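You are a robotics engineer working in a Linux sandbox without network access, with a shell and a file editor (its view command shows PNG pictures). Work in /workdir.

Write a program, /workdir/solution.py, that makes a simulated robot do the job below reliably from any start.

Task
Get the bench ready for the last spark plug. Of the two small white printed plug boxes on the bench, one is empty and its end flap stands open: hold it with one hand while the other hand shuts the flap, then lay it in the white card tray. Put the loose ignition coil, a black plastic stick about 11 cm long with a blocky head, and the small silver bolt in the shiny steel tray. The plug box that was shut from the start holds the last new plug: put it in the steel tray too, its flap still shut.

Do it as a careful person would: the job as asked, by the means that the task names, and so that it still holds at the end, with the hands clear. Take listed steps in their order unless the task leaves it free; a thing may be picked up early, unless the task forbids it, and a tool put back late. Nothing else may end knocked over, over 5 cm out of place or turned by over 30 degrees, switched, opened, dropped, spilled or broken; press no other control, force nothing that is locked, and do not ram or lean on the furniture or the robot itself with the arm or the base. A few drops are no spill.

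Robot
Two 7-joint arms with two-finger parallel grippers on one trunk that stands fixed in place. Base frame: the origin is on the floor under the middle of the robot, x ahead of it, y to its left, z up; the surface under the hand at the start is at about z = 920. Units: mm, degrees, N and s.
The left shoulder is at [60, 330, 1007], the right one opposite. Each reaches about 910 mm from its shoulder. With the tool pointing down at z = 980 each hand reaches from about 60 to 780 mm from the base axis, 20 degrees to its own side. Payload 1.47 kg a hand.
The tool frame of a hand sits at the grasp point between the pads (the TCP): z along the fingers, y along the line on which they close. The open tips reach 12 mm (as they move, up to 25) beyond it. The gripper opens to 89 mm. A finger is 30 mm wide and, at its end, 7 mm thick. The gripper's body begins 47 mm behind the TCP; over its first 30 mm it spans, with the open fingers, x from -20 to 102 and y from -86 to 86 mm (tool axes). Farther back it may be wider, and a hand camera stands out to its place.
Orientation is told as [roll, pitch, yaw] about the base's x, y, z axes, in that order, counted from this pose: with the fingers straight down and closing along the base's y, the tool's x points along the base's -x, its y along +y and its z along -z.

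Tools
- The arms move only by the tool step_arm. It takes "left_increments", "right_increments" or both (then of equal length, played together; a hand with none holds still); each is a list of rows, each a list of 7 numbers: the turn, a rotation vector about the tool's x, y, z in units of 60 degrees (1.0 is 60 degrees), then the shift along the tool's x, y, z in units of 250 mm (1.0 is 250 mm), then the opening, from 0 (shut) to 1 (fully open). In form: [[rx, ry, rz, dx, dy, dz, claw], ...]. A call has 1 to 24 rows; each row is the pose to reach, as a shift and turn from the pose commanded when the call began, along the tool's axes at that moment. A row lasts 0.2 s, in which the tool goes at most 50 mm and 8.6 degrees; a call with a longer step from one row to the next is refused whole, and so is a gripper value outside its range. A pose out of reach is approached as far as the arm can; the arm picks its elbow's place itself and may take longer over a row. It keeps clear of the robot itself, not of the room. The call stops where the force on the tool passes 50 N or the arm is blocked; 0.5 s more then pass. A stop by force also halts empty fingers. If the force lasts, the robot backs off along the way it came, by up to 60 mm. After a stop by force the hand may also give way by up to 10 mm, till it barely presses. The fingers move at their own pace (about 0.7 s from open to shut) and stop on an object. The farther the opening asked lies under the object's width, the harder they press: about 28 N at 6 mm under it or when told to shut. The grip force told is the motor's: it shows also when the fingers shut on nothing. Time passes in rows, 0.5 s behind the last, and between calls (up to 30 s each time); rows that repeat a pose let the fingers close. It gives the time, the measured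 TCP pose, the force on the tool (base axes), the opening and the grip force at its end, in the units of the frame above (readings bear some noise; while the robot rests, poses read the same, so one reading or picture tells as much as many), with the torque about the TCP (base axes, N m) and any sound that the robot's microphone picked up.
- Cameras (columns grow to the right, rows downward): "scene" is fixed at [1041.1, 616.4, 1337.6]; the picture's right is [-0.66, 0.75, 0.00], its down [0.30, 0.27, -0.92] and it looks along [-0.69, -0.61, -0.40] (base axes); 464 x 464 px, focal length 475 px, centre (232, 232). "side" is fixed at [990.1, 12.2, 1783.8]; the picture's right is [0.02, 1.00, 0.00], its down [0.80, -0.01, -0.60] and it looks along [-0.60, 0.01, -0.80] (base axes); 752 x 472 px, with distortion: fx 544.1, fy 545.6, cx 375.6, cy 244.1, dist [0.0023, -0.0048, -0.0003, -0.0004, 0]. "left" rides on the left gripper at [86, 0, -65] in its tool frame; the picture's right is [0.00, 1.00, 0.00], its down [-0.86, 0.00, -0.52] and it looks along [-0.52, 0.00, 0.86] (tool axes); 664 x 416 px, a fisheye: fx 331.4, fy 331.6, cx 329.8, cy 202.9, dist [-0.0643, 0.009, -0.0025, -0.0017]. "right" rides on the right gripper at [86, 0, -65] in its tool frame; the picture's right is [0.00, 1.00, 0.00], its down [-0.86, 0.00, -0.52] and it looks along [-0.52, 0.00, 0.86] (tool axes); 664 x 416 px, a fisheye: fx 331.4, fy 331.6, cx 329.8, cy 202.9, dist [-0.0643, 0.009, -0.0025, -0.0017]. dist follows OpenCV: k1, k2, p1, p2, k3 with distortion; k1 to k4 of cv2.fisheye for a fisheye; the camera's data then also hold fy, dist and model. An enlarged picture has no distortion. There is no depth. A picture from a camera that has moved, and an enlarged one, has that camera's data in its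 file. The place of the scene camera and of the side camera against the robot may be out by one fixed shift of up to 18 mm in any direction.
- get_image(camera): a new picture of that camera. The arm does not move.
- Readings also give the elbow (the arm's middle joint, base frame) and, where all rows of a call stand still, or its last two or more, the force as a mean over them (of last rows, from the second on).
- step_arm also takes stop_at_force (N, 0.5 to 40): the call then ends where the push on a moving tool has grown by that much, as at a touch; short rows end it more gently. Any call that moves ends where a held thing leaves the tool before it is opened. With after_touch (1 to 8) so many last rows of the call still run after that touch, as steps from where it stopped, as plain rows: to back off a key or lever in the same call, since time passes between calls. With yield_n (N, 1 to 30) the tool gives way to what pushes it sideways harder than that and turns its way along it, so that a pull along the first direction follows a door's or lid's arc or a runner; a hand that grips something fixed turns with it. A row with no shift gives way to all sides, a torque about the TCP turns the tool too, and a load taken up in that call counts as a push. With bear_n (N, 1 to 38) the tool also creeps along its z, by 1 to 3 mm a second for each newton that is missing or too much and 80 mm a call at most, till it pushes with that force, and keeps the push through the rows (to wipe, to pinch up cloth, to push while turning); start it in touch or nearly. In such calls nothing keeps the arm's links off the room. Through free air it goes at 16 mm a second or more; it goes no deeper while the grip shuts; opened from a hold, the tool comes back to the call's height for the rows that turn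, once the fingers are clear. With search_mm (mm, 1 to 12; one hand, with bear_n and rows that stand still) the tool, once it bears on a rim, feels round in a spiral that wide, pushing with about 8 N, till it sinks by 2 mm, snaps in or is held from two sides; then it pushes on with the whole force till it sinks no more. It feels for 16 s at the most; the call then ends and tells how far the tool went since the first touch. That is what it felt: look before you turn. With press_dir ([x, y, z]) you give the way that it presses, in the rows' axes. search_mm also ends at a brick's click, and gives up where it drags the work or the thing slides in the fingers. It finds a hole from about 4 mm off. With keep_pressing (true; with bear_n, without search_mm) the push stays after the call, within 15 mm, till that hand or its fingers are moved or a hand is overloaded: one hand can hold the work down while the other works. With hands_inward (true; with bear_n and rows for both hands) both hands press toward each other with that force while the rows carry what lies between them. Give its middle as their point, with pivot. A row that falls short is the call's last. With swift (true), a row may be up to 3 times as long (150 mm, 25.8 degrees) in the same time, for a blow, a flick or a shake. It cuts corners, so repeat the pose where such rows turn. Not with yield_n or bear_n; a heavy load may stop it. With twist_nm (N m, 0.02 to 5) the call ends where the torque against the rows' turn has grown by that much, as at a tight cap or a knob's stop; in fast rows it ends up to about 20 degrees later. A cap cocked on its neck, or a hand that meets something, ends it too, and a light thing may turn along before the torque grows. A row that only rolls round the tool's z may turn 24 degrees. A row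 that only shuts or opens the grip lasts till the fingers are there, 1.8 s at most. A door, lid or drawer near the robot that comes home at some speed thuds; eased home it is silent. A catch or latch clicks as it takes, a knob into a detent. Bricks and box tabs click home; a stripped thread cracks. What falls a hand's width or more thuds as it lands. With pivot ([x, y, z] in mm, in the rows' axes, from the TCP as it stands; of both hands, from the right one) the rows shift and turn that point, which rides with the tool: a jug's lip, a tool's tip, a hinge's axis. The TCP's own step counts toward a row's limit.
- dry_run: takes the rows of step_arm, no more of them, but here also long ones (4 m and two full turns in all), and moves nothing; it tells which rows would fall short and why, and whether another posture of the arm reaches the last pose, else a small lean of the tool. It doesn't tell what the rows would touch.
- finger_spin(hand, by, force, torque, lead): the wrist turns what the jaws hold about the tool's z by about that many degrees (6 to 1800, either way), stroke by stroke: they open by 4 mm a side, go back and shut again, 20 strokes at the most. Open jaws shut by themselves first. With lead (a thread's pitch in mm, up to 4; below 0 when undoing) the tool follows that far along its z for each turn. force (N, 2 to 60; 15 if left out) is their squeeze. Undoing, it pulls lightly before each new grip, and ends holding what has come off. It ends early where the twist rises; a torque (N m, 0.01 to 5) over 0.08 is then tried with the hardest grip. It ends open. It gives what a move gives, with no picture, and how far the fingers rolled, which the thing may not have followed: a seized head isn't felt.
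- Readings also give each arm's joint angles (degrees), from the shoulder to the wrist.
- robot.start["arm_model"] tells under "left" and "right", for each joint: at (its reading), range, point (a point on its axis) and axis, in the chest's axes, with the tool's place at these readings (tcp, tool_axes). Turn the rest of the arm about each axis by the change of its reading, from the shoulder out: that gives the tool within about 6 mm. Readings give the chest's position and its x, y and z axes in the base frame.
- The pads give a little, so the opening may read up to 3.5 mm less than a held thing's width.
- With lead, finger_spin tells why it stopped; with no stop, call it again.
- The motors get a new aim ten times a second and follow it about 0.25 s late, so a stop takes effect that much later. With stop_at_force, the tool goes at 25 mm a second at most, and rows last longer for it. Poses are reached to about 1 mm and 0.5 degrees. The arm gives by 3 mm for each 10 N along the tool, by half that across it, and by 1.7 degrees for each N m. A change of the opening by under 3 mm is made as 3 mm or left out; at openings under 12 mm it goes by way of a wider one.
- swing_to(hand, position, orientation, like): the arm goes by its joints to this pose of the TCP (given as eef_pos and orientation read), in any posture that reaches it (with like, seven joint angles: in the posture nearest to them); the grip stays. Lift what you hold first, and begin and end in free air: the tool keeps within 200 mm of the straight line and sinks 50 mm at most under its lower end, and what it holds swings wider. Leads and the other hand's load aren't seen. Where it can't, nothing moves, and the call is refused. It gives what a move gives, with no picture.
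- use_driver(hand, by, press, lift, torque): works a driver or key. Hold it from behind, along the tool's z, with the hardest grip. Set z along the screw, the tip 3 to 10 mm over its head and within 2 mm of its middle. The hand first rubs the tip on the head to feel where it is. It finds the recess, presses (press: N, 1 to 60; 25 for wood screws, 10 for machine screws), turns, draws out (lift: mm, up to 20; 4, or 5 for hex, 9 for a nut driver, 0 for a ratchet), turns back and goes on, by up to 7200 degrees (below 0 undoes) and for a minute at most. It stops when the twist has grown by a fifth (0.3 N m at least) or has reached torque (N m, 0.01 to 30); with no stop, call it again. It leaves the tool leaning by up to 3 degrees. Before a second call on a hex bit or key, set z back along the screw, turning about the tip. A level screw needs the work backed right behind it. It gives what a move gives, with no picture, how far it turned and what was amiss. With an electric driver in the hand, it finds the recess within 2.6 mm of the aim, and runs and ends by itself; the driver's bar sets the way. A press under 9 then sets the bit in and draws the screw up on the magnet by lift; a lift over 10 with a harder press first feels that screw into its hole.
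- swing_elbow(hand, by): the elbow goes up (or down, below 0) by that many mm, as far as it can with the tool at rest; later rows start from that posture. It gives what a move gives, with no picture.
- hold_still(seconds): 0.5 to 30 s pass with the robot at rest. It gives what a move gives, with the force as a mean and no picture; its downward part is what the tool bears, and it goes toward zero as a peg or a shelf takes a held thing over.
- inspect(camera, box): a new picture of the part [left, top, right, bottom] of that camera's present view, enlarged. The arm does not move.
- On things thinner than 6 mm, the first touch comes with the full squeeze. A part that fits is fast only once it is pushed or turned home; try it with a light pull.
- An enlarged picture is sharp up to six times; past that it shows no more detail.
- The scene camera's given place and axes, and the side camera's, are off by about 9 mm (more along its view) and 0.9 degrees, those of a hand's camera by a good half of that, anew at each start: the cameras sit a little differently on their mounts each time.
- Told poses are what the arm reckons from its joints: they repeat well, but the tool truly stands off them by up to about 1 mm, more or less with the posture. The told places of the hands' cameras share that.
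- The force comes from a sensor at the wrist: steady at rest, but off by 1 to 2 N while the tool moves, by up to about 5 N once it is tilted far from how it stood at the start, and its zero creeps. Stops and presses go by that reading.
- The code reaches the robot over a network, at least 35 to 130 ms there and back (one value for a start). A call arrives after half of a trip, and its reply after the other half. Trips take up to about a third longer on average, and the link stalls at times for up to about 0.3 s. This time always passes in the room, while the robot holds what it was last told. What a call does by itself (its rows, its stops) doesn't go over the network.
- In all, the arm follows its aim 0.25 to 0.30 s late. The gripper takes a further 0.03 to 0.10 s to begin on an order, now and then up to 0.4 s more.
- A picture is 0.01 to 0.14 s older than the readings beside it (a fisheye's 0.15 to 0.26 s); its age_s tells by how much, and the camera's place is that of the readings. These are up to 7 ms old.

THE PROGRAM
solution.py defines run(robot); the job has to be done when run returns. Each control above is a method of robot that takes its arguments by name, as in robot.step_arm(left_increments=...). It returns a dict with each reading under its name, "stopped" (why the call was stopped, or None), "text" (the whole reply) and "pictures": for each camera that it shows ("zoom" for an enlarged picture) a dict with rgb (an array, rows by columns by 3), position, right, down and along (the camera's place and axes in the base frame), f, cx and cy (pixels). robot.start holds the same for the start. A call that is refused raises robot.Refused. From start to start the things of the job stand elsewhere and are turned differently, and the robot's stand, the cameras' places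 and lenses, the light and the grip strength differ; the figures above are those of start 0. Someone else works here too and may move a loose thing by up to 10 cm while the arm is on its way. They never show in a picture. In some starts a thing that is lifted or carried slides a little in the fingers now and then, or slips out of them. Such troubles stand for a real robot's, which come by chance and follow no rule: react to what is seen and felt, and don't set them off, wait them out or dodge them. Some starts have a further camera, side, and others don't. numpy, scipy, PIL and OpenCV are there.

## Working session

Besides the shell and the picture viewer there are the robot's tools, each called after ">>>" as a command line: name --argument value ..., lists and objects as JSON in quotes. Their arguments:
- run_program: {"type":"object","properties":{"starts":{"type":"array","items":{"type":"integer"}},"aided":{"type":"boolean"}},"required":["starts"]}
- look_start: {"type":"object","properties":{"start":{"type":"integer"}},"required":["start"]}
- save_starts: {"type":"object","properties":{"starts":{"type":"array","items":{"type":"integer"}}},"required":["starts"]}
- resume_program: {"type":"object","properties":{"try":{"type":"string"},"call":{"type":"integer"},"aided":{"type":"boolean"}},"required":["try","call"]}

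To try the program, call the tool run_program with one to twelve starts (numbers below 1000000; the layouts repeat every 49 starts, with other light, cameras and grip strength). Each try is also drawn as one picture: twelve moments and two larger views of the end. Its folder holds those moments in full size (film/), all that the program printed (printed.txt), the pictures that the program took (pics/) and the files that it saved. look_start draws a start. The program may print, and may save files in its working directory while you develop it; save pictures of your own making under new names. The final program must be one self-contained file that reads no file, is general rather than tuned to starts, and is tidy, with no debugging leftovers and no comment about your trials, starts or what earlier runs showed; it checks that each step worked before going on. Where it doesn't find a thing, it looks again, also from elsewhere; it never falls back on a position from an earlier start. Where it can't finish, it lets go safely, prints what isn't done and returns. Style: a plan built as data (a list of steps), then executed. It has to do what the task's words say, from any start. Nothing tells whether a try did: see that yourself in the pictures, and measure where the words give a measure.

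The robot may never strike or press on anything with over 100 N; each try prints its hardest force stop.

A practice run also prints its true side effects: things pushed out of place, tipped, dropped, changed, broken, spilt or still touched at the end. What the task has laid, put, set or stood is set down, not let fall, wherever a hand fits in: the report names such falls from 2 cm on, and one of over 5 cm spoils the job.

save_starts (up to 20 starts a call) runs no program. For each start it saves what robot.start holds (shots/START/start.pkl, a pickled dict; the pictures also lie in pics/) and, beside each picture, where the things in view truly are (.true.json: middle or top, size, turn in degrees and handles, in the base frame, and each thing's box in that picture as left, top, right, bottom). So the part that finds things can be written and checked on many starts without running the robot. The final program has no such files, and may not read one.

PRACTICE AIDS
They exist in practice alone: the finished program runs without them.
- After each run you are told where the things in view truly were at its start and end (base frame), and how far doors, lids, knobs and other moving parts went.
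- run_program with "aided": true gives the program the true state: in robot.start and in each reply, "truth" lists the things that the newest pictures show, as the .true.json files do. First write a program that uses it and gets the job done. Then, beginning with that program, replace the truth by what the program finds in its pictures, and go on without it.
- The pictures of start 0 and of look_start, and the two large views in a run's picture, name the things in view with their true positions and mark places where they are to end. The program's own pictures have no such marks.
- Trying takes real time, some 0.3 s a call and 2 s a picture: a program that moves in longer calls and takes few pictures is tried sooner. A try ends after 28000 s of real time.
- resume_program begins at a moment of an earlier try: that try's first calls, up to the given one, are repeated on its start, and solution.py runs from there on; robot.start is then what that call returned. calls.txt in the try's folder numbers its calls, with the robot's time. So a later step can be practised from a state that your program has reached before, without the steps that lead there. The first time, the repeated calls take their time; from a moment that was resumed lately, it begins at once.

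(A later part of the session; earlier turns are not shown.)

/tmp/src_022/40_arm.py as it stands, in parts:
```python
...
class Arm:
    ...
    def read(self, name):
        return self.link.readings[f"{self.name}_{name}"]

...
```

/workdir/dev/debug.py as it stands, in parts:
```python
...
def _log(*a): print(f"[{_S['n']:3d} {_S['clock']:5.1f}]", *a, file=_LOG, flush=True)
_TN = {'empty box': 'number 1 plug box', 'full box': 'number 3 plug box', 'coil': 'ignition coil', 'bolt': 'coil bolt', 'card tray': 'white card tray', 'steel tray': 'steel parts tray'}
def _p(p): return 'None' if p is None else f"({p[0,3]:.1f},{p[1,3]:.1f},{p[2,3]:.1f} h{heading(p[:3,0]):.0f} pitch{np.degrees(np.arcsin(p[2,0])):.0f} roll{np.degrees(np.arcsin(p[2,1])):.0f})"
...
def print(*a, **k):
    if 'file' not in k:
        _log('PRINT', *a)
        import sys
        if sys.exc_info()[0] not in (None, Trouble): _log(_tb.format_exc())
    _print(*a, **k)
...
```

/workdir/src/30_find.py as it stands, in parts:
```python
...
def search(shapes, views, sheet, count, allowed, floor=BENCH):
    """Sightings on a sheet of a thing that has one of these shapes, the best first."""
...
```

```bash
cd /workdir && n=$(grep -n "===== put the full box" runs/029_start6/log.txt | head -1 | cut -d: -f1); tail -n +$n runs/029_start6/log.txt | sed 's/ pitch-\?0 roll-\?0//g; s/\.0\([],]\)/\1/g' | cut -c1-230 | head -50; echo; s=7; awk '/INJECT roll/{f++} /===== lay/{f=0} f>1' runs/029_start$s/log.txt | grep -v '^\[[ 0-9.]*\]    ' | grep -v '=====\|grasp\|set_down\|\] flap ' | sed 's/ pitch-\?0 roll-\?0//g; s/Trying to shut the flap of the empty box//; s/empty box//' | cut -c1-150 | head -14
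```

```text
[205 371.4] ===== put the full box in the steel tray
[205 371.4] grasp full box left along -10 flip 0 lean 20 roll 0 skew 0 open 41 crowd 0.0 onward 0.1 0.8s
[206 377.4]    swing l 0 [638.7, -32.8, 1070] q [25, 32, 1, 62, 19, 73, -68] gap 88.4 0.1 F [-0.3, 0.1, -0.2]  
[208 378.4] spot full box M0.99* e0.86 m0.90 in0.94 ar0.17 seen1.00 (648.9,-101.1,932.5 h-90)  [[0.99, 0.07, -0.12]]  0.6s
[208 378.4] grasp full box left along -30 flip 0 lean 20 roll 16 skew 0 open 41 crowd 2.3 onward 2.3 2.9s
[209 383.5]    swing l 0 [608.9, -19.1, 1069.8] q [30, 16, 0, 88, 12, 53, -69] gap 88.4 0.1 F [0, -0.2, -0.3]  
[210 384.7]    step_ l 2 [629.6, -46.2, 998.9] q [31, 24, 1, 88, 12, 44, -68] gap 41.1 0.0 F [-0.3, -0.2, -0.6]  
[212 385.8] spot full box M0.95* e0.83 m0.83 in0.92 ar0.12 seen1.00 (648.5,-101.1,932.5 h-90)  [[0.95, 0, -0.11]]  0.6s
[213 389.4]    step_ l 12 [642, -62.6, 956] q [31, 30, 2, 86, 12, 40, -68] gap 41.1 0.0 F [-0.1, -0.1, -0.1]  
[214 391]    step_ l 3 [642, -62.2, 956.3] q [30, 30, 2, 87, 13, 40, -69] gap 28.5 8.0 F [-1.1, 0.2, 3.1]  
[215 392]    step_ l 1 [641.8, -62.3, 957.2] q [30, 30, 2, 86, 12, 40, -69] gap 27.4 23.0 F [-0.7, -0.2, 3.6]  
[216 393.2]    step_ l 4 [630.1, -46.8, 995.2] q [30, 25, 2, 88, 12, 44, -69] gap 19.2 0.0 F [-0.4, -0.1, -0.6] STOP row 4 (left hand): the held thing left the tool; the comman 
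[216 393.2] PRINT Trying to put the full box in the steel tray: the full box is not between the fingers.
[216 393.2] ===== put the full box in the steel tray
[217 394.8]    step_ l 4 [608.7, -18.5, 1070] q [28, 16, 2, 88, 12, 53, -69] gap 19.2 0.0 F [-0.3, -0.1, -0.2]  
[218 395.9]    step_ l 1 [608.7, -18.4, 1069.5] q [28, 16, 2, 88, 12, 53, -69] gap 88.8 0.0 F [-0.2, -0.5, -0.3]  
[220 397] spot full box M0.91* e0.80 m0.79 in0.93 ar0.11 seen1.00 (646.3,-92.5,932.5 h-90)  [[0.91, -0.03, -0.38]]  0.6s
[220 397] grasp full box left along -30 flip 0 lean 0 roll 8 skew 0 open 41 crowd 0.0 onward 0.2 1.3s
[221 400.8]    swing l 0 [616.6, -55.6, 1070.5] q [37, 35, -2, 55, -4, 79, -54] gap 88.8 0.0 F [-0.4, 0.1, -0.3]  
[223 401.8] spot full box M0.94* e0.81 m0.90 in0.91 ar0.12 seen1.00 (646.6,-93,932.5 h-90)  [[0.94, 0.26, -0.12]]  0.6s
[223 401.8] grasp full box left along -30 flip 0 lean 0 roll 8 skew 0 open 41 crowd 0.0 onward 0.2 1.2s
[224 405.9]    step_ l 3 [638.5, -62.5, 992.4] q [36, 47, -1, 46, -4, 81, -54] gap 41.1 0.1 F [-0.1, -0.3, -0.3]  
[226 407] spot full box M0.99* e0.90 m0.90 in0.86 ar0.15 seen1.00 (646.5,-92.7,932.5 h-90)  [[0.99, 0.43, -0.05]]  0.6s
[227 410.4]    step_ l 11 [643.9, -62.9, 949.9] q [36, 47, -1, 54, -4, 73, -54] gap 41.1 0.1 F [0, -0.4, 0]  
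[228 412.6]    step_ l 3 [644, -62.9, 949] q [36, 46, -1, 55, -4, 72, -54] gap 27.4 0.3 F [0, 0, 0.3]  
[229 414.1]    step_ l 1 [644.1, -63, 949.5] q [36, 47, -1, 54, -4, 73, -54] gap 24.1 13.7 F [0.3, -0.1, 2.4]  
[230 415.5]    step_ l 4 [637.7, -62.2, 991.7] q [36, 46, -1, 48, -4, 80, -54] gap 24.1 13.8 F [-0.3, -0.6, -0.5]  
[231 419.5]    step_ l 16 [435.3, 314, 1029.6] q [23, -21, -17, 126, -6, 74, 13] gap 24.8 15.2 F [0.3, -1.5, -0.8]  
[233 420.6] spot steel tray M0.78* e0.84 m0.00 in1.00 ar0.28 seen0.68 (451,378.8,920.0 h12)  [[0.78]] ['coil', 'bolt'] 0.3s
[233 420.6] PRINT Trying to put the full box in the steel tray: the steel tray is no longer where it was.
[233 420.6] ===== put the full box in the steel tray
[234 422.7]    step_ l 4 [402.7, 390.4, 1029.7] q [16, -28, -21, 131, -10, 75, 12] gap 24.8 14.6 F [0.2, -0.9, -0.8]  
[236 423.8] spot steel tray M0.78* e0.84 m0.00 in0.99 ar0.25 seen0.66 (412.8,457,920.0 h18)  [[0.78]] ['coil', 'bolt'] 0.3s
[236 423.8] PRINT Trying to put the full box in the steel tray: the steel tray is no longer where it was.
[236 423.8] ===== put the full box in the steel tray
[236 423.8] ASIDE full box
[236 423.8] set_down full box tool (375,333.3,949.5 h0) thing (405,333.3,932.5 h0)
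[237 426.8]    step_ l 4 [374.8, 333.8, 1049.5] q [20, -34, -16, 133, -9, 80, 8] gap 24.8 14.8 F [0.2, 0, -1]  
[238 429.3]    step_ l 20 [374.9, 333.8, 1025.8] q [21, -34, -17, 136, -10, 77, 9] gap 24.8 14.8 F [0, 0, -0.6] STOP row 9 (left hand): the force on the tool changed by as much 
[239 430.3]    step_ l 2 [375.5, 332.7, 1049.7] q [21, -34, -16, 132, -9, 80, 9] gap 24.8 14.3 F [-0.1, -0.1, -0.5]  
[239 430.3] set_down full box tool (316.7,273.8,949.5 h0) thing (346.7,273.8,932.5 h0)
[240 432.4]    step_ l 4 [316.2, 274.2, 1049.8] q [23, -44, -7, 140, -5, 84, 18] gap 24.8 14.7 F [-0.3, 0.2, -0.8]  
[241 434.8]    step_ l 20 [316.1, 274.4, 1025] q [22, -44, -7, 144, -5, 80, 18] gap 24.8 14.5 F [-0.2, 0, -0.6] STOP row 9 (left hand): the force on the tool changed by as much 
[242 435.9]    step_ l 3 [317.2, 273.4, 1050.1] q [22, -43, -7, 139, -5, 84, 18] gap 24.8 14.6 F [-0.1, 0.1, -0.9]  
[242 435.9] set_down full box tool (281.7,190.5,949.5 h0) thing (311.7,190.5,932.5 h0)
[243 438.1]    step_ l 5 [280.9, 190.6, 1049.3] q [26, -44, 4, 140, 3, 84, 29] gap 24.8 14.3 F [-0.6, -0.2, -0.4]  
[244 440.5]    step_ l 20 [281.9, 191, 1024.6] q [26, -44, 4, 144, 3, 80, 29] gap 24.8 15.1 F [-0.4, 0, -0.6] STOP row 9 (left hand): the force on the tool changed by as much 
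[245 441.7]    step_ l 3 [282, 190.4, 1050] q [26, -44, 4, 140, 3, 84, 29] gap 24.8 14.8 F [-0.3, -0.1, -1.1]  
[245 441.7] set_down full box tool (282,190.4,949.7 h0) thing (312.1,190.5,932.8 h0)
[246 444.1]    step_ l 20 [281.4, 190.8, 1023.8] q [26, -44, 5, 144, 3, 80, 29] gap 24.8 14.5 F [-0.5, -0.3, -0.8] STOP row 9 (left hand): the force on the tool changed by as much 

[ 99 215.1] INJECT roll 1 (347.9,47.9,932.5 h150) left []
[ 99 215.1] PRINT : injected roll.
[110 231.6] spot  M0.56* e0.57 m-0.00 in1.00 ar0.02 seen1.00 (347.4,47.5,932.5 h150)  [[0.56, 0.22, 0.01]]  1.4s
[110 231.6] HINGE 180 {} (347.7,47.5,932.5 h150)
[113 238.1] spot  M0.62* e0.72 m0.00 in0.82 ar0.01 seen1.00 (346.5,47.6,932.5 h150)  [[0.62, 0.31, -0.05]]  0.6s
[116 241.7] spot  M0.54* e0.63 m0.00 in0.83 ar0.01 seen1.00 (346.0,47.2,932.5 h-30)  [[0.54, 0.24, -0.08]]  0.6s
[116 241.7] PRINT : the  is no longer where it was.
[127 257.1] spot  M0.64* e0.71 m0.00 in0.87 ar0.01 seen1.00 (347.6,47.4,932.5 h150)  [[0.64, 0.19, 0.0]]  1.2s
[127 257.1] HINGE 180 {} (347.6,47.4,932.5 h150)
[130 263.4] spot  M0.60* e0.69 m0.00 in0.82 ar0.01 seen1.00 (346.0,47.7,932.5 h150)  [[0.6, 0.21, 0.01]]  0.7s
[133 267.1] spot  M0.54* e0.63 m0.00 in0.83 ar0.01 seen1.00 (346.2,47.3,932.5 h-30)  [[0.54, 0.25, -0.12]]  0.6s
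[133 267.1] PRINT : the  is no longer where it was.
[144 282.3] spot  M0.63* e0.71 m0.00 in0.86 ar0.01 seen1.00 (347.6,47.3,932.5 h150)  [[0.63, 0.21, 0.0]]  1.3s
[144 282.3] HINGE 180 {} (347.6,47.3,932.5 h150)
```

```bash
cd /workdir && n=$(grep -n "===== put the full box" runs/029_start6/log.txt | head -1 | cut -d: -f1); tail -n +$((n+50)) runs/029_start6/log.txt | grep -v '^\[[ 0-9.]*\]    ' | sed 's/ pitch-\?0 roll-\?0//g; s/\.0\([],]\)/\1/g' | cut -c1-170 | head -14; python3 dev/vw.py 3 029_start6:208,212,220,226,233,236; grep -h "grasp full box" runs/02[2459]_*/log.txt runs/02[78]_*/log.txt | awk '{for(i=1;i<=NF;i++) if($i=="along") print $(i+1)}' | sort | uniq -c
```

```text
[252 449.9] spot full box M0.87* e0.81 m0.38 in0.98 ar0.07 seen1.00 (291.9,183.2,932.5 h-1)  [[0.87, 0.09, -0.35]]  0.3s
[252 449.9] grasp full box left along 0 flip 0 lean 0 roll 0 skew 0 open 41 crowd 0.0 onward 0.0 0.1s
[254 451.6] spot full box M0.87* e0.81 m0.38 in0.98 ar0.07 seen1.00 (291.9,183.2,932.5 h-1)  [[0.86, 0.13, -0.35]]  0.3s
[254 451.6] grasp full box left along 0 flip 0 lean 0 roll 0 skew 0 open 41 crowd 0.0 onward 0.0 0.1s
[257 454.5] spot full box M0.95* e0.87 m0.76 in0.91 ar0.18 seen1.00 (292.6,183.3,932.5 h-1)  [[0.95, 0.04, -0.12]]  0.3s
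[264 465.6] spot steel tray M0.76* e0.88 m0.00 in0.99 ar0.60 seen0.72 (411,456.6,920.0 h19)  [[0.75, 0.49]] ['coil', 'bolt'] 0.2s
[264 465.6] set_down full box tool (390.1,471.7,950.4 h19) thing (390.1,471.7,936.0 h19)
[272 479.7] spot steel tray M0.77* e0.86 m0.00 in0.99 ar0.43 seen1.00 (413,457,920.0 h19)  [[0.77]] ['coil', 'bolt', 'full box'] 0.2s
[272 479.7] spot full box M0.35  e0.46 m-0.25 in0.95 ar0.05 seen1.00 (391.8,471.6,936.0 h19)  [[-0.18]]  0.2s
[272 479.7] ===== look into the trays once more
[275 483.6] spot steel tray M0.83* e0.84 m0.00 in0.99 ar0.05 seen1.00 (413,457.8,920.0 h18)  [[0.83, 0]] ['coil', 'bolt', 'full box'] 0.2s
[275 483.6] spot coil M0.65* e0.58 m0.44 in0.93 ar0.02 seen1.00 (431.9,440.1,935.5 h-162)  [[]]  0.2s
[275 483.6] spot bolt M0.40  e0.53 m0.00 in1.00 ar0.10 seen1.00 (447.4,502.3,928.0 h108)  [[-0.08]]  0.3s
[275 483.6] spot full box M0.49* e0.52 m0.00 in0.95 ar0.02 seen1.00 (391.9,472.4,936.0 h18)  [[]]  0.2s
      5 -10
      2 -20
      9 -30
    100 0
```

View /tmp/m.png

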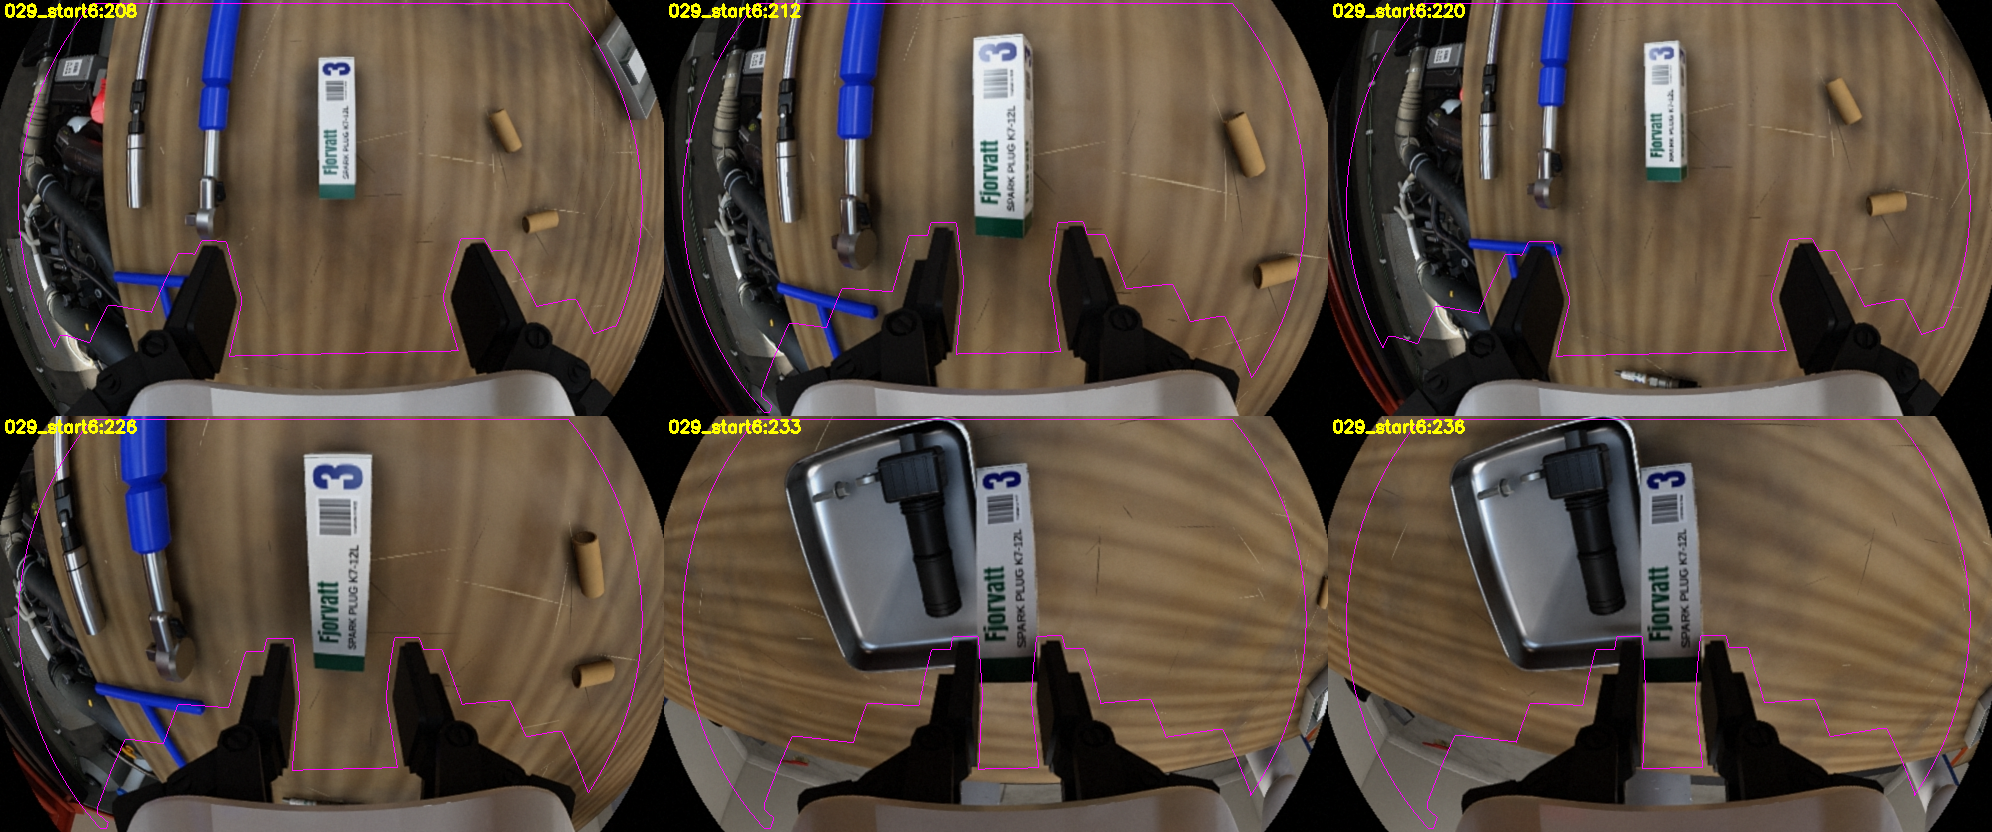

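```bash
cd /workdir && cat > dev/sag.py <<'E'
import glob,re,sys,collections
tot=collections.Counter()
for f in sorted(glob.glob('runs/*/log.txt')):
    if int(f[5:8])<int(sys.argv[1]): continue
    L=open(f).read().split('\n'); along={}
    for i,l in enumerate(L):
        m=re.search(r'\] grasp (.*) (left|right) along (\S+) flip (\S+) lean (\S+) roll (\S+) skew (\S+)',l)
        if m: along[m[1]]=(m[3],m[5],m[6],m[7])
        m=re.search(r'\] set_down (.*) tool \(\S+?,\S+?,(\S+) ',l)
        if m:
            z=float(m[2]); tot[m[1],along.get(m[1],'?')[0]]+=1
            for k in L[i+1:i+6]:
                if 'STOP' in k and 'force' in k:
                    zz=float(re.search(r'\[\S+, \S+, (\S+?)\] q',k)[1])
                    if zz-z>5: print(f[5:-8], l[:4], m[1], along.get(m[1]), 'high by %.0f'%(zz-z))
                    break
        m=re.search(r'\] held .*nominal \S+ \((\S+?),(\S+?),(\S+) h\S+ pitch(\S+).*\((\S+?),(\S+?),(\S+) h\S+ pitch(\S+) .*TAKEN',l)
        if m and (abs(float(m[3])-float(m[7]))>7 or abs(int(m[4])-int(m[8]))>5): print(f[5:-8], l[:4], 'held dz %.0f dy %.0f dpitch %d'%(float(m[7])-float(m[3]),float(m[6])-float(m[2]),int(m[8])-int(m[4])))
print(sorted(tot.items()))
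E
python3 dev/sag.py 10
```

```text
013_start0 [ 73 coil ('3', '0', '0', '0') high by 6
014_start11 [299 coil ('3', '0', '-16', '20') high by 14
014_start11 [311 coil ('3', '0', '-16', '20') high by 15
014_start11 [317 coil ('3', '0', '-16', '20') high by 15
014_start11 [328 coil ('3', '0', '-16', '20') high by 5
014_start11 [391 full box ('0', '30', '16', '0') high by 22
014_start11 [397 full box ('0', '30', '16', '0') high by 18
014_start22 [107 coil ('3', '-10', '-16', '0') high by 10
014_start22 [113 coil ('3', '-10', '-16', '0') high by 12
014_start22 [118 coil ('3', '-10', '-16', '0') high by 11
014_start32 [ 89 coil ('3', '0', '-8', '0') high by 10
014_start32 [ 95 coil ('3', '0', '-8', '0') high by 12
014_start32 [103 coil ('3', '0', '-8', '0') high by 12
014_start32 [108 coil ('3', '0', '-8', '0') high by 12
014_start32 [114 coil ('3', '0', '-8', '0') high by 6
014_start4 [ 77 coil ('3', '0', '-8', '0') high by 10
014_start4 [101 coil ('3', '0', '-8', '0') high by 15
014_start4 [106 coil ('3', '0', '-8', '0') high by 14
014_start4 [195 full box ('0', '30', '8', '0') high by 20
014_start4 [201 full box ('0', '30', '8', '0') high by 19
014_start4 [206 full box ('0', '30', '8', '0') high by 18
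014_start4 [211 full box ('0', '30', '8', '0') high by 18
014_start46 [ 73 coil ('3', '20', '-24', '20') high by 11
014_start46 [ 82 coil ('3', '20', '-24', '20') high by 13
014_start46 [ 87 coil ('3', '20', '-24', '20') high by 14
014_start46 [ 99 coil ('3', '20', '-24', '20') high by 14
014_start46 [141 full box ('0', '30', '16', '-20') high by 15
014_start46 [159 full box ('0', '30', '16', '-20') high by 15
014_start46 [165 full box ('0', '30', '16', '-20') high by 15
014_start46 [170 full box ('0', '30', '16', '-20') high by 13
014_start8 [230 coil ('3', '10', '0', '0') high by 7
016_start103 [118 full box ('0', '20', '8', '0') high by 21
016_start108 [113 full box ('0', '30', '8', '0') high by 21
016_start109 [ 74 coil ('3', '0', '-16', '0') high by 6
016_start109 [112 full box ('0', '-10', '8', '0') high by 18
016_start109 [138 full box ('0', '0', '0', '0') high by 8
016_start111 [122 held dz 9 dy 13 dpitch 7
016_start111 [122 full box ('0', '30', '0', '0') high by 40
016_start111 [125 full box ('0', '30', '0', '0') high by 18
016_start111 [128 full box ('0', '30', '0', '0') high by 18
016_start111 [131 full box ('0', '30', '0', '0') high by 19
016_start111 [134 full box ('0', '30', '0', '0') high by 16
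016_start114 [117 full box ('0', '30', '8', '0') high by 20
017_start121 [ 47 held dz -4 dy -1 dpitch -6
017_start121 [354 full box ('0', '10', '0', '0') high by 45
017_start121 [357 full box ('0', '10', '0', '0') high by 45
017_start121 [360 full box ('0', '10', '0', '0') high by 45
017_start121 [363 full box ('0', '10', '0', '0') high by 45
018_start14 [151 coil ('3', '20', '24', '0') high by 10
018_start6 [153 coil ('3', '0', '0', '0') high by 6
018_start7 [111 coil ('3', '20', '-24', '0') high by 7
019_start123 [ 87 coil ('3', '-10', '-24', '0') high by 7
019_start124 [ 80 coil ('3', '0', '-8', '0') high by 6
019_start126 [153 full box ('0', '0', '0', '0') high by 23
019_start126 [363 full box ('0', '0', '0', '0') high by 28
019_start126 [365 full box ('0', '0', '0', '0') high by 5
019_start30 [ 57 empty box ('-28', '0', '0', '0') high by 8
021_start113 [124 full box ('0', '0', '0', '0') high by 32
021_start113 [126 full box ('0', '0', '0', '0') high by 29
021_start133 [ 83 coil ('3', '0', '0', '-40') high by 10
021_start134 [ 80 coil ('3', '0', '-16', '0') high by 6
021_start136 [ 81 coil ('3', '0', '-16', '0') high by 5
021_start138 [ 82 coil ('10', '0', '-16', '0') high by 5
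022_start140 [135 full box ('0', '30', '8', '0') high by 18
022_start140 [137 full box ('0', '30', '8', '0') high by 12
022_start142 [101 coil ('3', '0', '-16', '0') high by 5
022_start142 [123 bolt ('-4', '0', '0', '0') high by 14
022_start144 [179 full box ('0', '0', '0', '0') high by 5
022_start147 [ 47 held dz -5 dy 2 dpitch -7
022_start148 [132 full box ('0', '0', '8', '0') high by 8
022_start150 [123 full box ('0', '20', '0', '0') high by 9
024_start156 [ 48 held dz -8 dy 0 dpitch -9
024_start156 [ 81 coil ('3', '0', '-8', '0') high by 8
024_start158 [ 80 coil ('3', '0', '-16', '0') high by 6
024_start158 [124 full box ('-10', '30', '16', '0') high by 8
024_start163 [138 full box ('0', '30', '8', '0') high by 5
025_start166 [ 62 held dz -5 dy -0 dpitch -6
025_start166 [110 coil ('3', '0', '-16', '0') high by 5
025_start166 [131 bolt ('-4', '0', '0', '0') high by 13
025_start169 [167 full box ('0', '20', '-24', '0') high by 6
028_start14 [358 full box ('0', '30', '0', '0') high by 6
029_start22 [121 coil ('3', '0', '-16', '0') high by 6
029_start6 [236 full box ('-30', '0', '8', '0') high by 76
029_start6 [239 full box ('-30', '0', '8', '0') high by 76
029_start6 [242 full box ('-30', '0', '8', '0') high by 75
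029_start6 [245 full box ('-30', '0', '8', '0') high by 74
[(('bolt', '-4'), 92), (('bolt', '2'), 5), (('coil', '10'), 1), (('coil', '16'), 1), (('coil', '28'), 2), (('coil', '3'), 116), (('empty box', '-20'), 5), (('empty box', '-28'), 95), (('empty box', '-35'), 9), (('empty box', '-8'), 8), (('empty box', '20'), 5), (('empty box', '5'), 7), (('full box', '-10'), 3), (('full box', '-20'), 4), (('full box', '-30'), 9), (('full box', '0'), 124), (('full box', '10'), 2), (('full box', '20'), 2)]
```

```bash
cd /workdir && wc -l src/*.py && cat src/00_head.py src/50_plan.py
```

```text
  140 src/00_head.py
  185 src/10_view.py
  193 src/20_shapes.py
  279 src/30_find.py
  240 src/40_arm.py
  252 src/50_plan.py
  515 src/60_job.py
   46 src/70_run.py
 1850 total
"""Get the bench ready for the last spark plug.

Lengths are in mm, angles in degrees, poses are 4 x 4 matrices in the base frame.
The frame of a thing has x along its length and z up, and lies on its long axis.
"""
from collections import Counter
from copy import copy
from dataclasses import dataclass, field
from functools import lru_cache
from itertools import combinations, product

import cv2
import numpy as np
from scipy.optimize import least_squares
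from scipy.spatial.transform import Rotation

BENCH = 920.0
X, Y, Z = np.eye(3)
HANDS = ("right", "left")


class Trouble(Exception):
    """A step did not work out; the message says what was seen or felt."""


# ---------------------------------------------------------------- geometry

def turn(axis, degrees):
    """The rotation matrix about a unit axis."""
    angle = np.radians(degrees)
    skew = np.array([[0, -axis[2], axis[1]], [axis[2], 0, -axis[0]], [-axis[1], axis[0], 0]])
    return np.eye(3) + np.sin(angle) * skew + (1 - np.cos(angle)) * skew @ skew


def frame(position=(0, 0, 0), axes=np.eye(3)):
    pose = np.eye(4)
    pose[:3, :3], pose[:3, 3] = axes, position
    return pose


def lying(x, y, z, yaw):
    return frame((x, y, z), turn(Z, yaw))


def levelled(pose, z):
    return lying(*pose[:2, 3], z, heading(pose[:3, 0]))


def shifted(pose, offset):
    return frame(offset) @ pose


def rolled(pose, roll):
    return pose @ frame(axes=turn(X, roll))


def inverse(pose):
    return frame(-pose[:3, :3].T @ pose[:3, 3], pose[:3, :3].T)


def placed(pose, points):
    return np.asarray(points, float) @ pose[:3, :3].T + pose[:3, 3]


def unit(vector):
    return vector / np.linalg.norm(vector, axis=-1, keepdims=True)


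def heading(vector):
    return np.degrees(np.arctan2(vector[1], vector[0]))


def apart(a, b):
    """The distance between two poses, seen from above."""
    return np.linalg.norm(a[:2, 3] - b[:2, 3])


def rotvec(axes):
    return Rotation.from_matrix(axes).as_rotvec(degrees=True)


def angle_between(a, b):
    return np.linalg.norm(rotvec(a[:3, :3].T @ b[:3, :3]))


def difference(a, b):
    """How far two poses differ, with a degree counted as a millimetre."""
    return np.linalg.norm(a[:3, 3] - b[:3, 3]) + angle_between(a, b)


def between(a, b, share):
    spin = Rotation.from_rotvec(share * rotvec(a[:3, :3].T @ b[:3, :3]), degrees=True).as_matrix()
    return frame(a[:3, 3] + share * (b[:3, 3] - a[:3, 3]), a[:3, :3] @ spin)


def line(a, b, stride=40.0):
    """The poses of a straight way, one for each row of a move."""
    count = int(max(np.linalg.norm(b[:3, 3] - a[:3, 3]) / stride, angle_between(a, b) / 7.5)) + 1
    return [between(a, b, (k + 1) / count) for k in range(count)]


def facing(yaw, lean=0.0):
    """Tool axes with the fingers down and the camera towards yaw, then leant so that the camera rises."""
    return turn(Z, yaw) @ np.diag([1.0, -1.0, -1.0]) @ turn(Y, lean)


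def nudge(values):
    """The pose of a shift and a rotation vector."""
    return frame(values[:3], Rotation.from_rotvec(values[3:], degrees=True).as_matrix())


def block(xs, ys, zs, spacing=5.0):
    """Points that fill a block."""
    ticks = [np.linspace(a, b, int(np.ceil(abs(b - a) / spacing)) + 1) for a, b in (xs, ys, zs)]
    return np.stack(np.meshgrid(*ticks), -1).reshape(-1, 3)


def tip_reach(gap):
    """How far the finger tips stand beyond the TCP at an opening."""
    return np.sqrt(55.0 ** 2 - ((gap - 18.0) / 2) ** 2) - 30.0


def jaw_blocks(gap):
    """The fingers, their linkage and the front of the gripper's body, in the tool frame."""
    tip, inner = tip_reach(gap), gap / 2
    finger = [((-15, 15), (inner, inner + 7), (tip - 8, tip)),
              ((-15, 15), (inner, inner + 14), (tip - 38, tip - 8)),
              ((-17, 17), (inner, inner + 30), (tip - 56, tip - 38)),
              ((-19, 19), (inner, max(inner + 42, 62)), (tip - 80, tip - 56))]
    mirrored = [(xs, (-ys[1], -ys[0]), zs) for xs, ys, zs in finger]
    return finger + mirrored + [((-26, 26), (-52, 52), (-80, -47))]


@lru_cache(maxsize=None)
def hand_points(gap):
    """Points that stand for the whole hand with its camera, in the tool frame."""
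    blocks = jaw_blocks(gap) + [((66, 104), (-18, 18), (-90, -47)), ((-56, -26), (-25, 25), (-130, -90))]
    return np.concatenate([block(*spans, 7.5 if spans[2][1] > 0 else 15) for spans in blocks])


# ---------------------------------------------------------------- choosing grasps and places

TIP_CLEARANCE = 2.0
RELEASE_PLAY = 6.0
TALLEST = BENCH + 33
TRAY_FLOOR = 3.5


@dataclass(eq=False)
class Thing:
    """Something of the job, and what is known of it.

    It is `width` wide at its `holds` (places along it, the best first) and is gripped with the opening `squeeze`.
    In a tray, the point `anchor` on its axis is best put at `berth` (x, y and yaw), or at a mirror image of that.
    `detour` is the cost of laying it on the bench to take it anew. A tray's floor ends `wall` inside its outline.
    `fell_at` is where it last left the fingers, unless it was set down. `misses` counts the grips that failed,
    `draws` the times that it was drawn clear of something.
    """
    name: str
    shapes: tuple
    width: float = 0.0
    squeeze: float = 0.0
    holds: tuple = ()
    anchor: float = 0.0
    berth: tuple = (0.0, 0.0, 0.0)
    detour: float = 13.0
    wall: float = 0.0
    shape: Shape = None
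    pose: np.ndarray = None
    confirmed: bool = False
    fell_at: np.ndarray = None
    misses: int = 0
    draws: int = 0
    contents: list = field(default_factory=list)

    def depth(self, points):
        """How far inside its outline points of the base frame lie."""
        return self.shape.depth(placed(inverse(self.pose), points))

    @property
    def body(self):
        return placed(self.pose, self.shape.body)

    def floor_room(self, points, *ignored):
        """How far points lie from a tray's walls and from the things in it."""
        return np.min([self.depth(points) - self.wall]
                      + [-thing.depth(points) for thing in self.contents if thing not in ignored], 0)

    def has_room_for(self, thing):
        """Whether a thing over this tray's floor can lie there, rather than on the rim or on another large thing."""
        small = [content for content in self.contents if content.shape.small]
        return thing.shape.small or self.floor_room(thing.body, thing, *small).min() > -6


@dataclass(eq=False)
class Grasp:
    """A way to take a thing. Lean stays in the hold; roll and skew only serve to get at the thing."""
    thing: Thing
    along: float
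    flip: float
    lean: float
    roll: float
    skew: float
    play: float
    arm: Arm = None

    @property
    def opening(self):
        skew = np.radians(abs(self.skew))
        return round((self.thing.width + 30 * np.sin(skew)) / np.cos(skew) + self.play)

    def pose(self, gap):
        """The tool's pose at an opening: pointing at the hold, with the finger tips just clear of the ground."""
        axes = self.thing.pose[:3, :3] @ turn(Z, self.skew) @ turn(X, self.roll) @ facing(self.flip, self.lean)
        lowest = (hand_points(gap)[hand_points(gap)[:, 2] > 0] @ axes[2]).min()
        back = (TIP_CLEARANCE - self.thing.shape.rest - lowest) / axes[2, 2]
        return frame(placed(self.thing.pose, self.along * X) + back * axes[:, 2], axes)

    def held(self):
        """The thing's pose in the tool frame, once the fingers have squared it up."""
        hold = placed(inverse(self.pose(self.thing.width)), placed(self.thing.pose, self.along * X))
        return frame(hold, facing(self.flip, self.lean).T) @ frame(-self.along * X)

    def hover(self):
        return hovering(self.pose(self.opening), self.opening)

    def awkwardness(self):
        """A cost for all that departs from the plainest grasp; a slant counts for more once a grip has failed."""
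        slant = (0.15 * abs(self.lean) + 0.3 * abs(self.roll) + 0.012 * self.roll ** 2) * (1 + self.thing.misses)
        return 1.5 * self.thing.holds.index(self.along) + slant + 0.25 * abs(self.skew) + 0.6 * (16 - self.play)

    def crowding(self, room):
        """A cost for how near the hand comes to other things, to the bench and to wider parts of this thing."""
        thing = self.thing
        hand = placed(self.pose(self.opening), hand_points(self.opening))
        shut = placed(inverse(self.held()), hand_points(thing.width))
        if hand[:, 2].min() < BENCH or thing.shape.depth(shut[shut[:, 2] < thing.shape.top]).max() > 1.5:
            return np.inf
        body = placed(self.pose(thing.width) @ self.held(), thing.shape.body) if self.skew else hand[:0]
        return 3.0 * max(6 - room.at(np.r_[hand[hand[:, 2] < TALLEST], body]).min(), 0)


def best_grasp(arms, thing, room, onward):
    """The grasp that costs least, together with what `onward` asks for going on from its hold."""
    rolls = (0, 8, -8) if thing.shape.small else (0, 8, -8, 16, -16, 24, -24)
    options = [Grasp(thing, *choice) for choice in product(
        thing.holds, (0, 180), (0, 10, 20, 30, -10), rolls, (0, 20, -20, 40, -40), (16, 9))]
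    best, least, onward_costs = None, np.inf, {}
    for grasp in sorted(options, key=Grasp.awkwardness):
        if grasp.awkwardness() >= least:
            break
        crowding = None
        for arm in arms:
            grasp.arm = arm
            hover, hold = grasp.hover(), (arm, grasp.along, grasp.flip, grasp.lean)
            if arm.overreach(hover) > 0 or grasp.awkwardness() + onward_costs.get(hold, 0) >= least:
                continue
            if hold not in onward_costs:
                onward_costs[hold] = min(onward(arm, grasp.held()), thing.detour + 0.05 * abs(grasp.along))
            crowding = grasp.crowding(room) if crowding is None else crowding
            way = difference(arm.pose, hover)
            cost = (grasp.awkwardness() + onward_costs[hold] + crowding + min(0.1 * way, 2) + 0.003 * way
                    + 6 * arm.dazzled)
            if cost < least and (cost := cost + arm.strain(hover)) < least:
                best, least = copy(grasp), cost
    if best is None:
        raise Trouble(f"no hand can take the {thing.name} where it lies")
    return best


def way_out(thing, room):
    """The shift along the ground that brings a thing into the freest room."""
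    def freedom(shift):
        return (np.mean([np.minimum(room.at(thing.body + share * shift), 20) for share in (0.5, 1, 1)])
                - 0.02 * np.linalg.norm(shift))

    return max((length * turn(Z, yaw)[:, 0] for length, yaw in product((20, 35, 50, 65), range(0, 360, 15))),
               key=freedom)


class Site:
    """The places at which a thing could be laid on a floor, each with a cost, and the room around them."""

    def __init__(self, thing, floor, room, spots, yaws, dislike, wanted):
        self.thing, self.floor, self.room, self.wanted = thing, floor, room, wanted
        self.choices = []
        for yaw in yaws:
            turned = lying(0, 0, thing.shape.rest, yaw)
            costs = dislike(spots, yaw) + self.crowding(spots, placed(turned, thing.shape.body[::2]))
            kept = np.argsort(costs)[:300]
            self.choices.append((turned, spots[kept], costs[kept]))
        self.least = min(costs[0] for _, _, costs in self.choices)

    @classmethod
    def in_tray(cls, thing, tray):
        """Things go to their berths, mirrored so as to match the first thing that was put in."""
        sheet = Sheet.around((0, 0), tray.shape.reach + 40, 1.5)
        points = sheet.points(0.0)
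        room = Room(sheet, tray.floor_room(placed(tray.pose, points), thing))
        mirrors = list(product((1, -1), (1, -1)))
        for first in tray.contents[:1]:
            mirrors = [np.sign(placed(inverse(tray.pose) @ first.pose, first.anchor * X)[:2] * first.berth[:2])]

        def dislike(spots, yaw):
            anchors = (spots + thing.anchor * turn(Z, yaw)[:, 0])[:, None, :2]
            return (0.5 * np.linalg.norm(anchors - np.multiply(mirrors, thing.berth[:2]), axis=-1).min(1)
                    + 5 * abs(np.sin(np.radians(yaw - thing.berth[2]))))

        spots = points.reshape(-1, 3)
        return cls(thing, shifted(tray.pose, TRAY_FLOOR * Z), room, spots[tray.shape.depth(spots) > 12],
                   range(0, 360, 90), dislike, 5.0)

    @classmethod
    def on_bench(cls, thing, room, giver, taker, shunned):
        """Free places that both arms reach with ease, near the giver's hand and with the thing's end to the taker."""
        spots = block((300, 650), (-500, 500), (0, 0), 12)
        for arm in (giver, taker):
            spots = spots[np.abs(np.linalg.norm((spots - arm.shoulder)[:, :2], axis=1) - 450) < 170]
        for pose in shunned:
            spots = spots[np.linalg.norm((spots - pose[:3, 3])[:, :2], axis=1) > 80]

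        def dislike(spots, yaw):
            return (0.01 * np.linalg.norm((spots - giver.pose[:3, 3])[:, :2], axis=1)
                    + 2 * (1 + taker.outward(spots) @ turn(Z, yaw)[:, 0]))

        return cls(thing, frame(BENCH * Z), room, spots, range(0, 360, 30), dislike, 22.0)

    def crowding(self, spots, points, allowance=0.0):
        shortfall = np.maximum(self.wanted - allowance - self.room.at(spots[:, None] + points).min(1), 0)
        return (5 * shortfall + 4 * shortfall ** 2) / self.wanted ** 1.5 * 2

    def best(self, arm, held):
        """The cost and the tool's pose of the best place for an arm that holds the thing this way."""
        gap, options = self.thing.width, []
        for turned, spots, costs in self.choices:
            hand = placed(turned @ inverse(held), hand_points(gap))
            low = hand[hand[:, 2] < max(TALLEST - BENCH, hand[:, 2].min() + 5)]
            costs = costs - self.least + self.crowding(spots, low, 2.0)
            options.append((costs.min(), self.floor @ shifted(turned, spots[costs.argmin()]) @ inverse(held)))
        best, least = None, np.inf
        for cost, pose in sorted(options, key=lambda option: option[0]):
            hover = hovering(pose, gap, sagging(held, self.thing.shape), Z)
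            cost += min(0.03 * angle_between(arm.pose, hover), 1.5) if arm.load else 0
            if cost < least and (cost := cost + 2 * arm.strain(hover)) < least:
                best, least = pose, cost
        return least, best


def flap_work_pose(arm, held):
    """Where an arm holds a box for the other hand to shut its flap: midway, with the flap end raised a little."""
    pose = lying(470, 35 * arm.side, 0, -90 * arm.side) @ frame(axes=turn(Y, -15)) @ inverse(held)
    return hovering(pose, BOX_WIDTH, sagging(held, SHUT_BOX), Z)


def frees_flap(held):
    """Whether a hold keeps the hand and its camera well away from a box's flap end."""
    hand = placed(inverse(held), hand_points(BOX_WIDTH))
    return held[0, 0] < 0 and (hand[:, 0] - 0.3 * hand[:, 2]).max() < 24


def finger_edge_at(point, yaw=0.0, lean=-30.0):
    """The pose, in a box's frame, that has the edge of the shut finger tips at a point."""
    return frame(point, facing(yaw, lean)) @ frame((15, 0, -tip_reach(0)))


def folding_pose(point, roll):
    """The pose, in a box's frame, that pushes at a point near the flap, when the hinge is rolled away from the top.

    A flap at the side is met with a corner of the finger tips, one underneath with the fingers nearly level.
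    """
    return finger_edge_at(turn(X, roll) @ (point + 5 * Z * (abs(roll) == 90)), 0, -70 if roll == 180 else -30)


def flap_watch_pose(holder):
    """Where, in a held box's frame, the other hand's camera sees the flap end from the side."""
    return finger_edge_at(HINGE + (40, 20 * holder.side, 45), 60 * holder.side, -20)


def clear_flap_work_pose(holder, pusher, room):
    """The holder's pose for the flap, shifted to over bare bench as far as both arms allow; None if they do not."""
    midway, shifts = flap_work_pose(holder, holder.held), block((-60, 120), (-180, 180), (0, 0), 20)
    box, roll = midway @ holder.held, holder.load.shape.roll
    pushes = [box @ folding_pose(HINGE + (0, 0, z), roll) for z in (-20, 45)] + [box @ flap_watch_pose(holder)]
    shifts[:, 2] = max(CARRY_HEIGHT - min(placed(pose, hand_points(0))[:, 2].min() for pose in pushes), 0)
    clearances = room.at(shifts[:, None] + placed(box, OPEN_BOX.body)).min(1)
    for shift in shifts[np.argsort(np.maximum(40 - clearances, 0) + 0.1 * np.linalg.norm(shifts[:, :2], axis=1))]:
        work = shifted(midway, shift)
        if holder.posture(work) is not None and all(pusher.strain(shifted(pose, shift)) < 4 for pose in pushes):
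            return work
    return None
```

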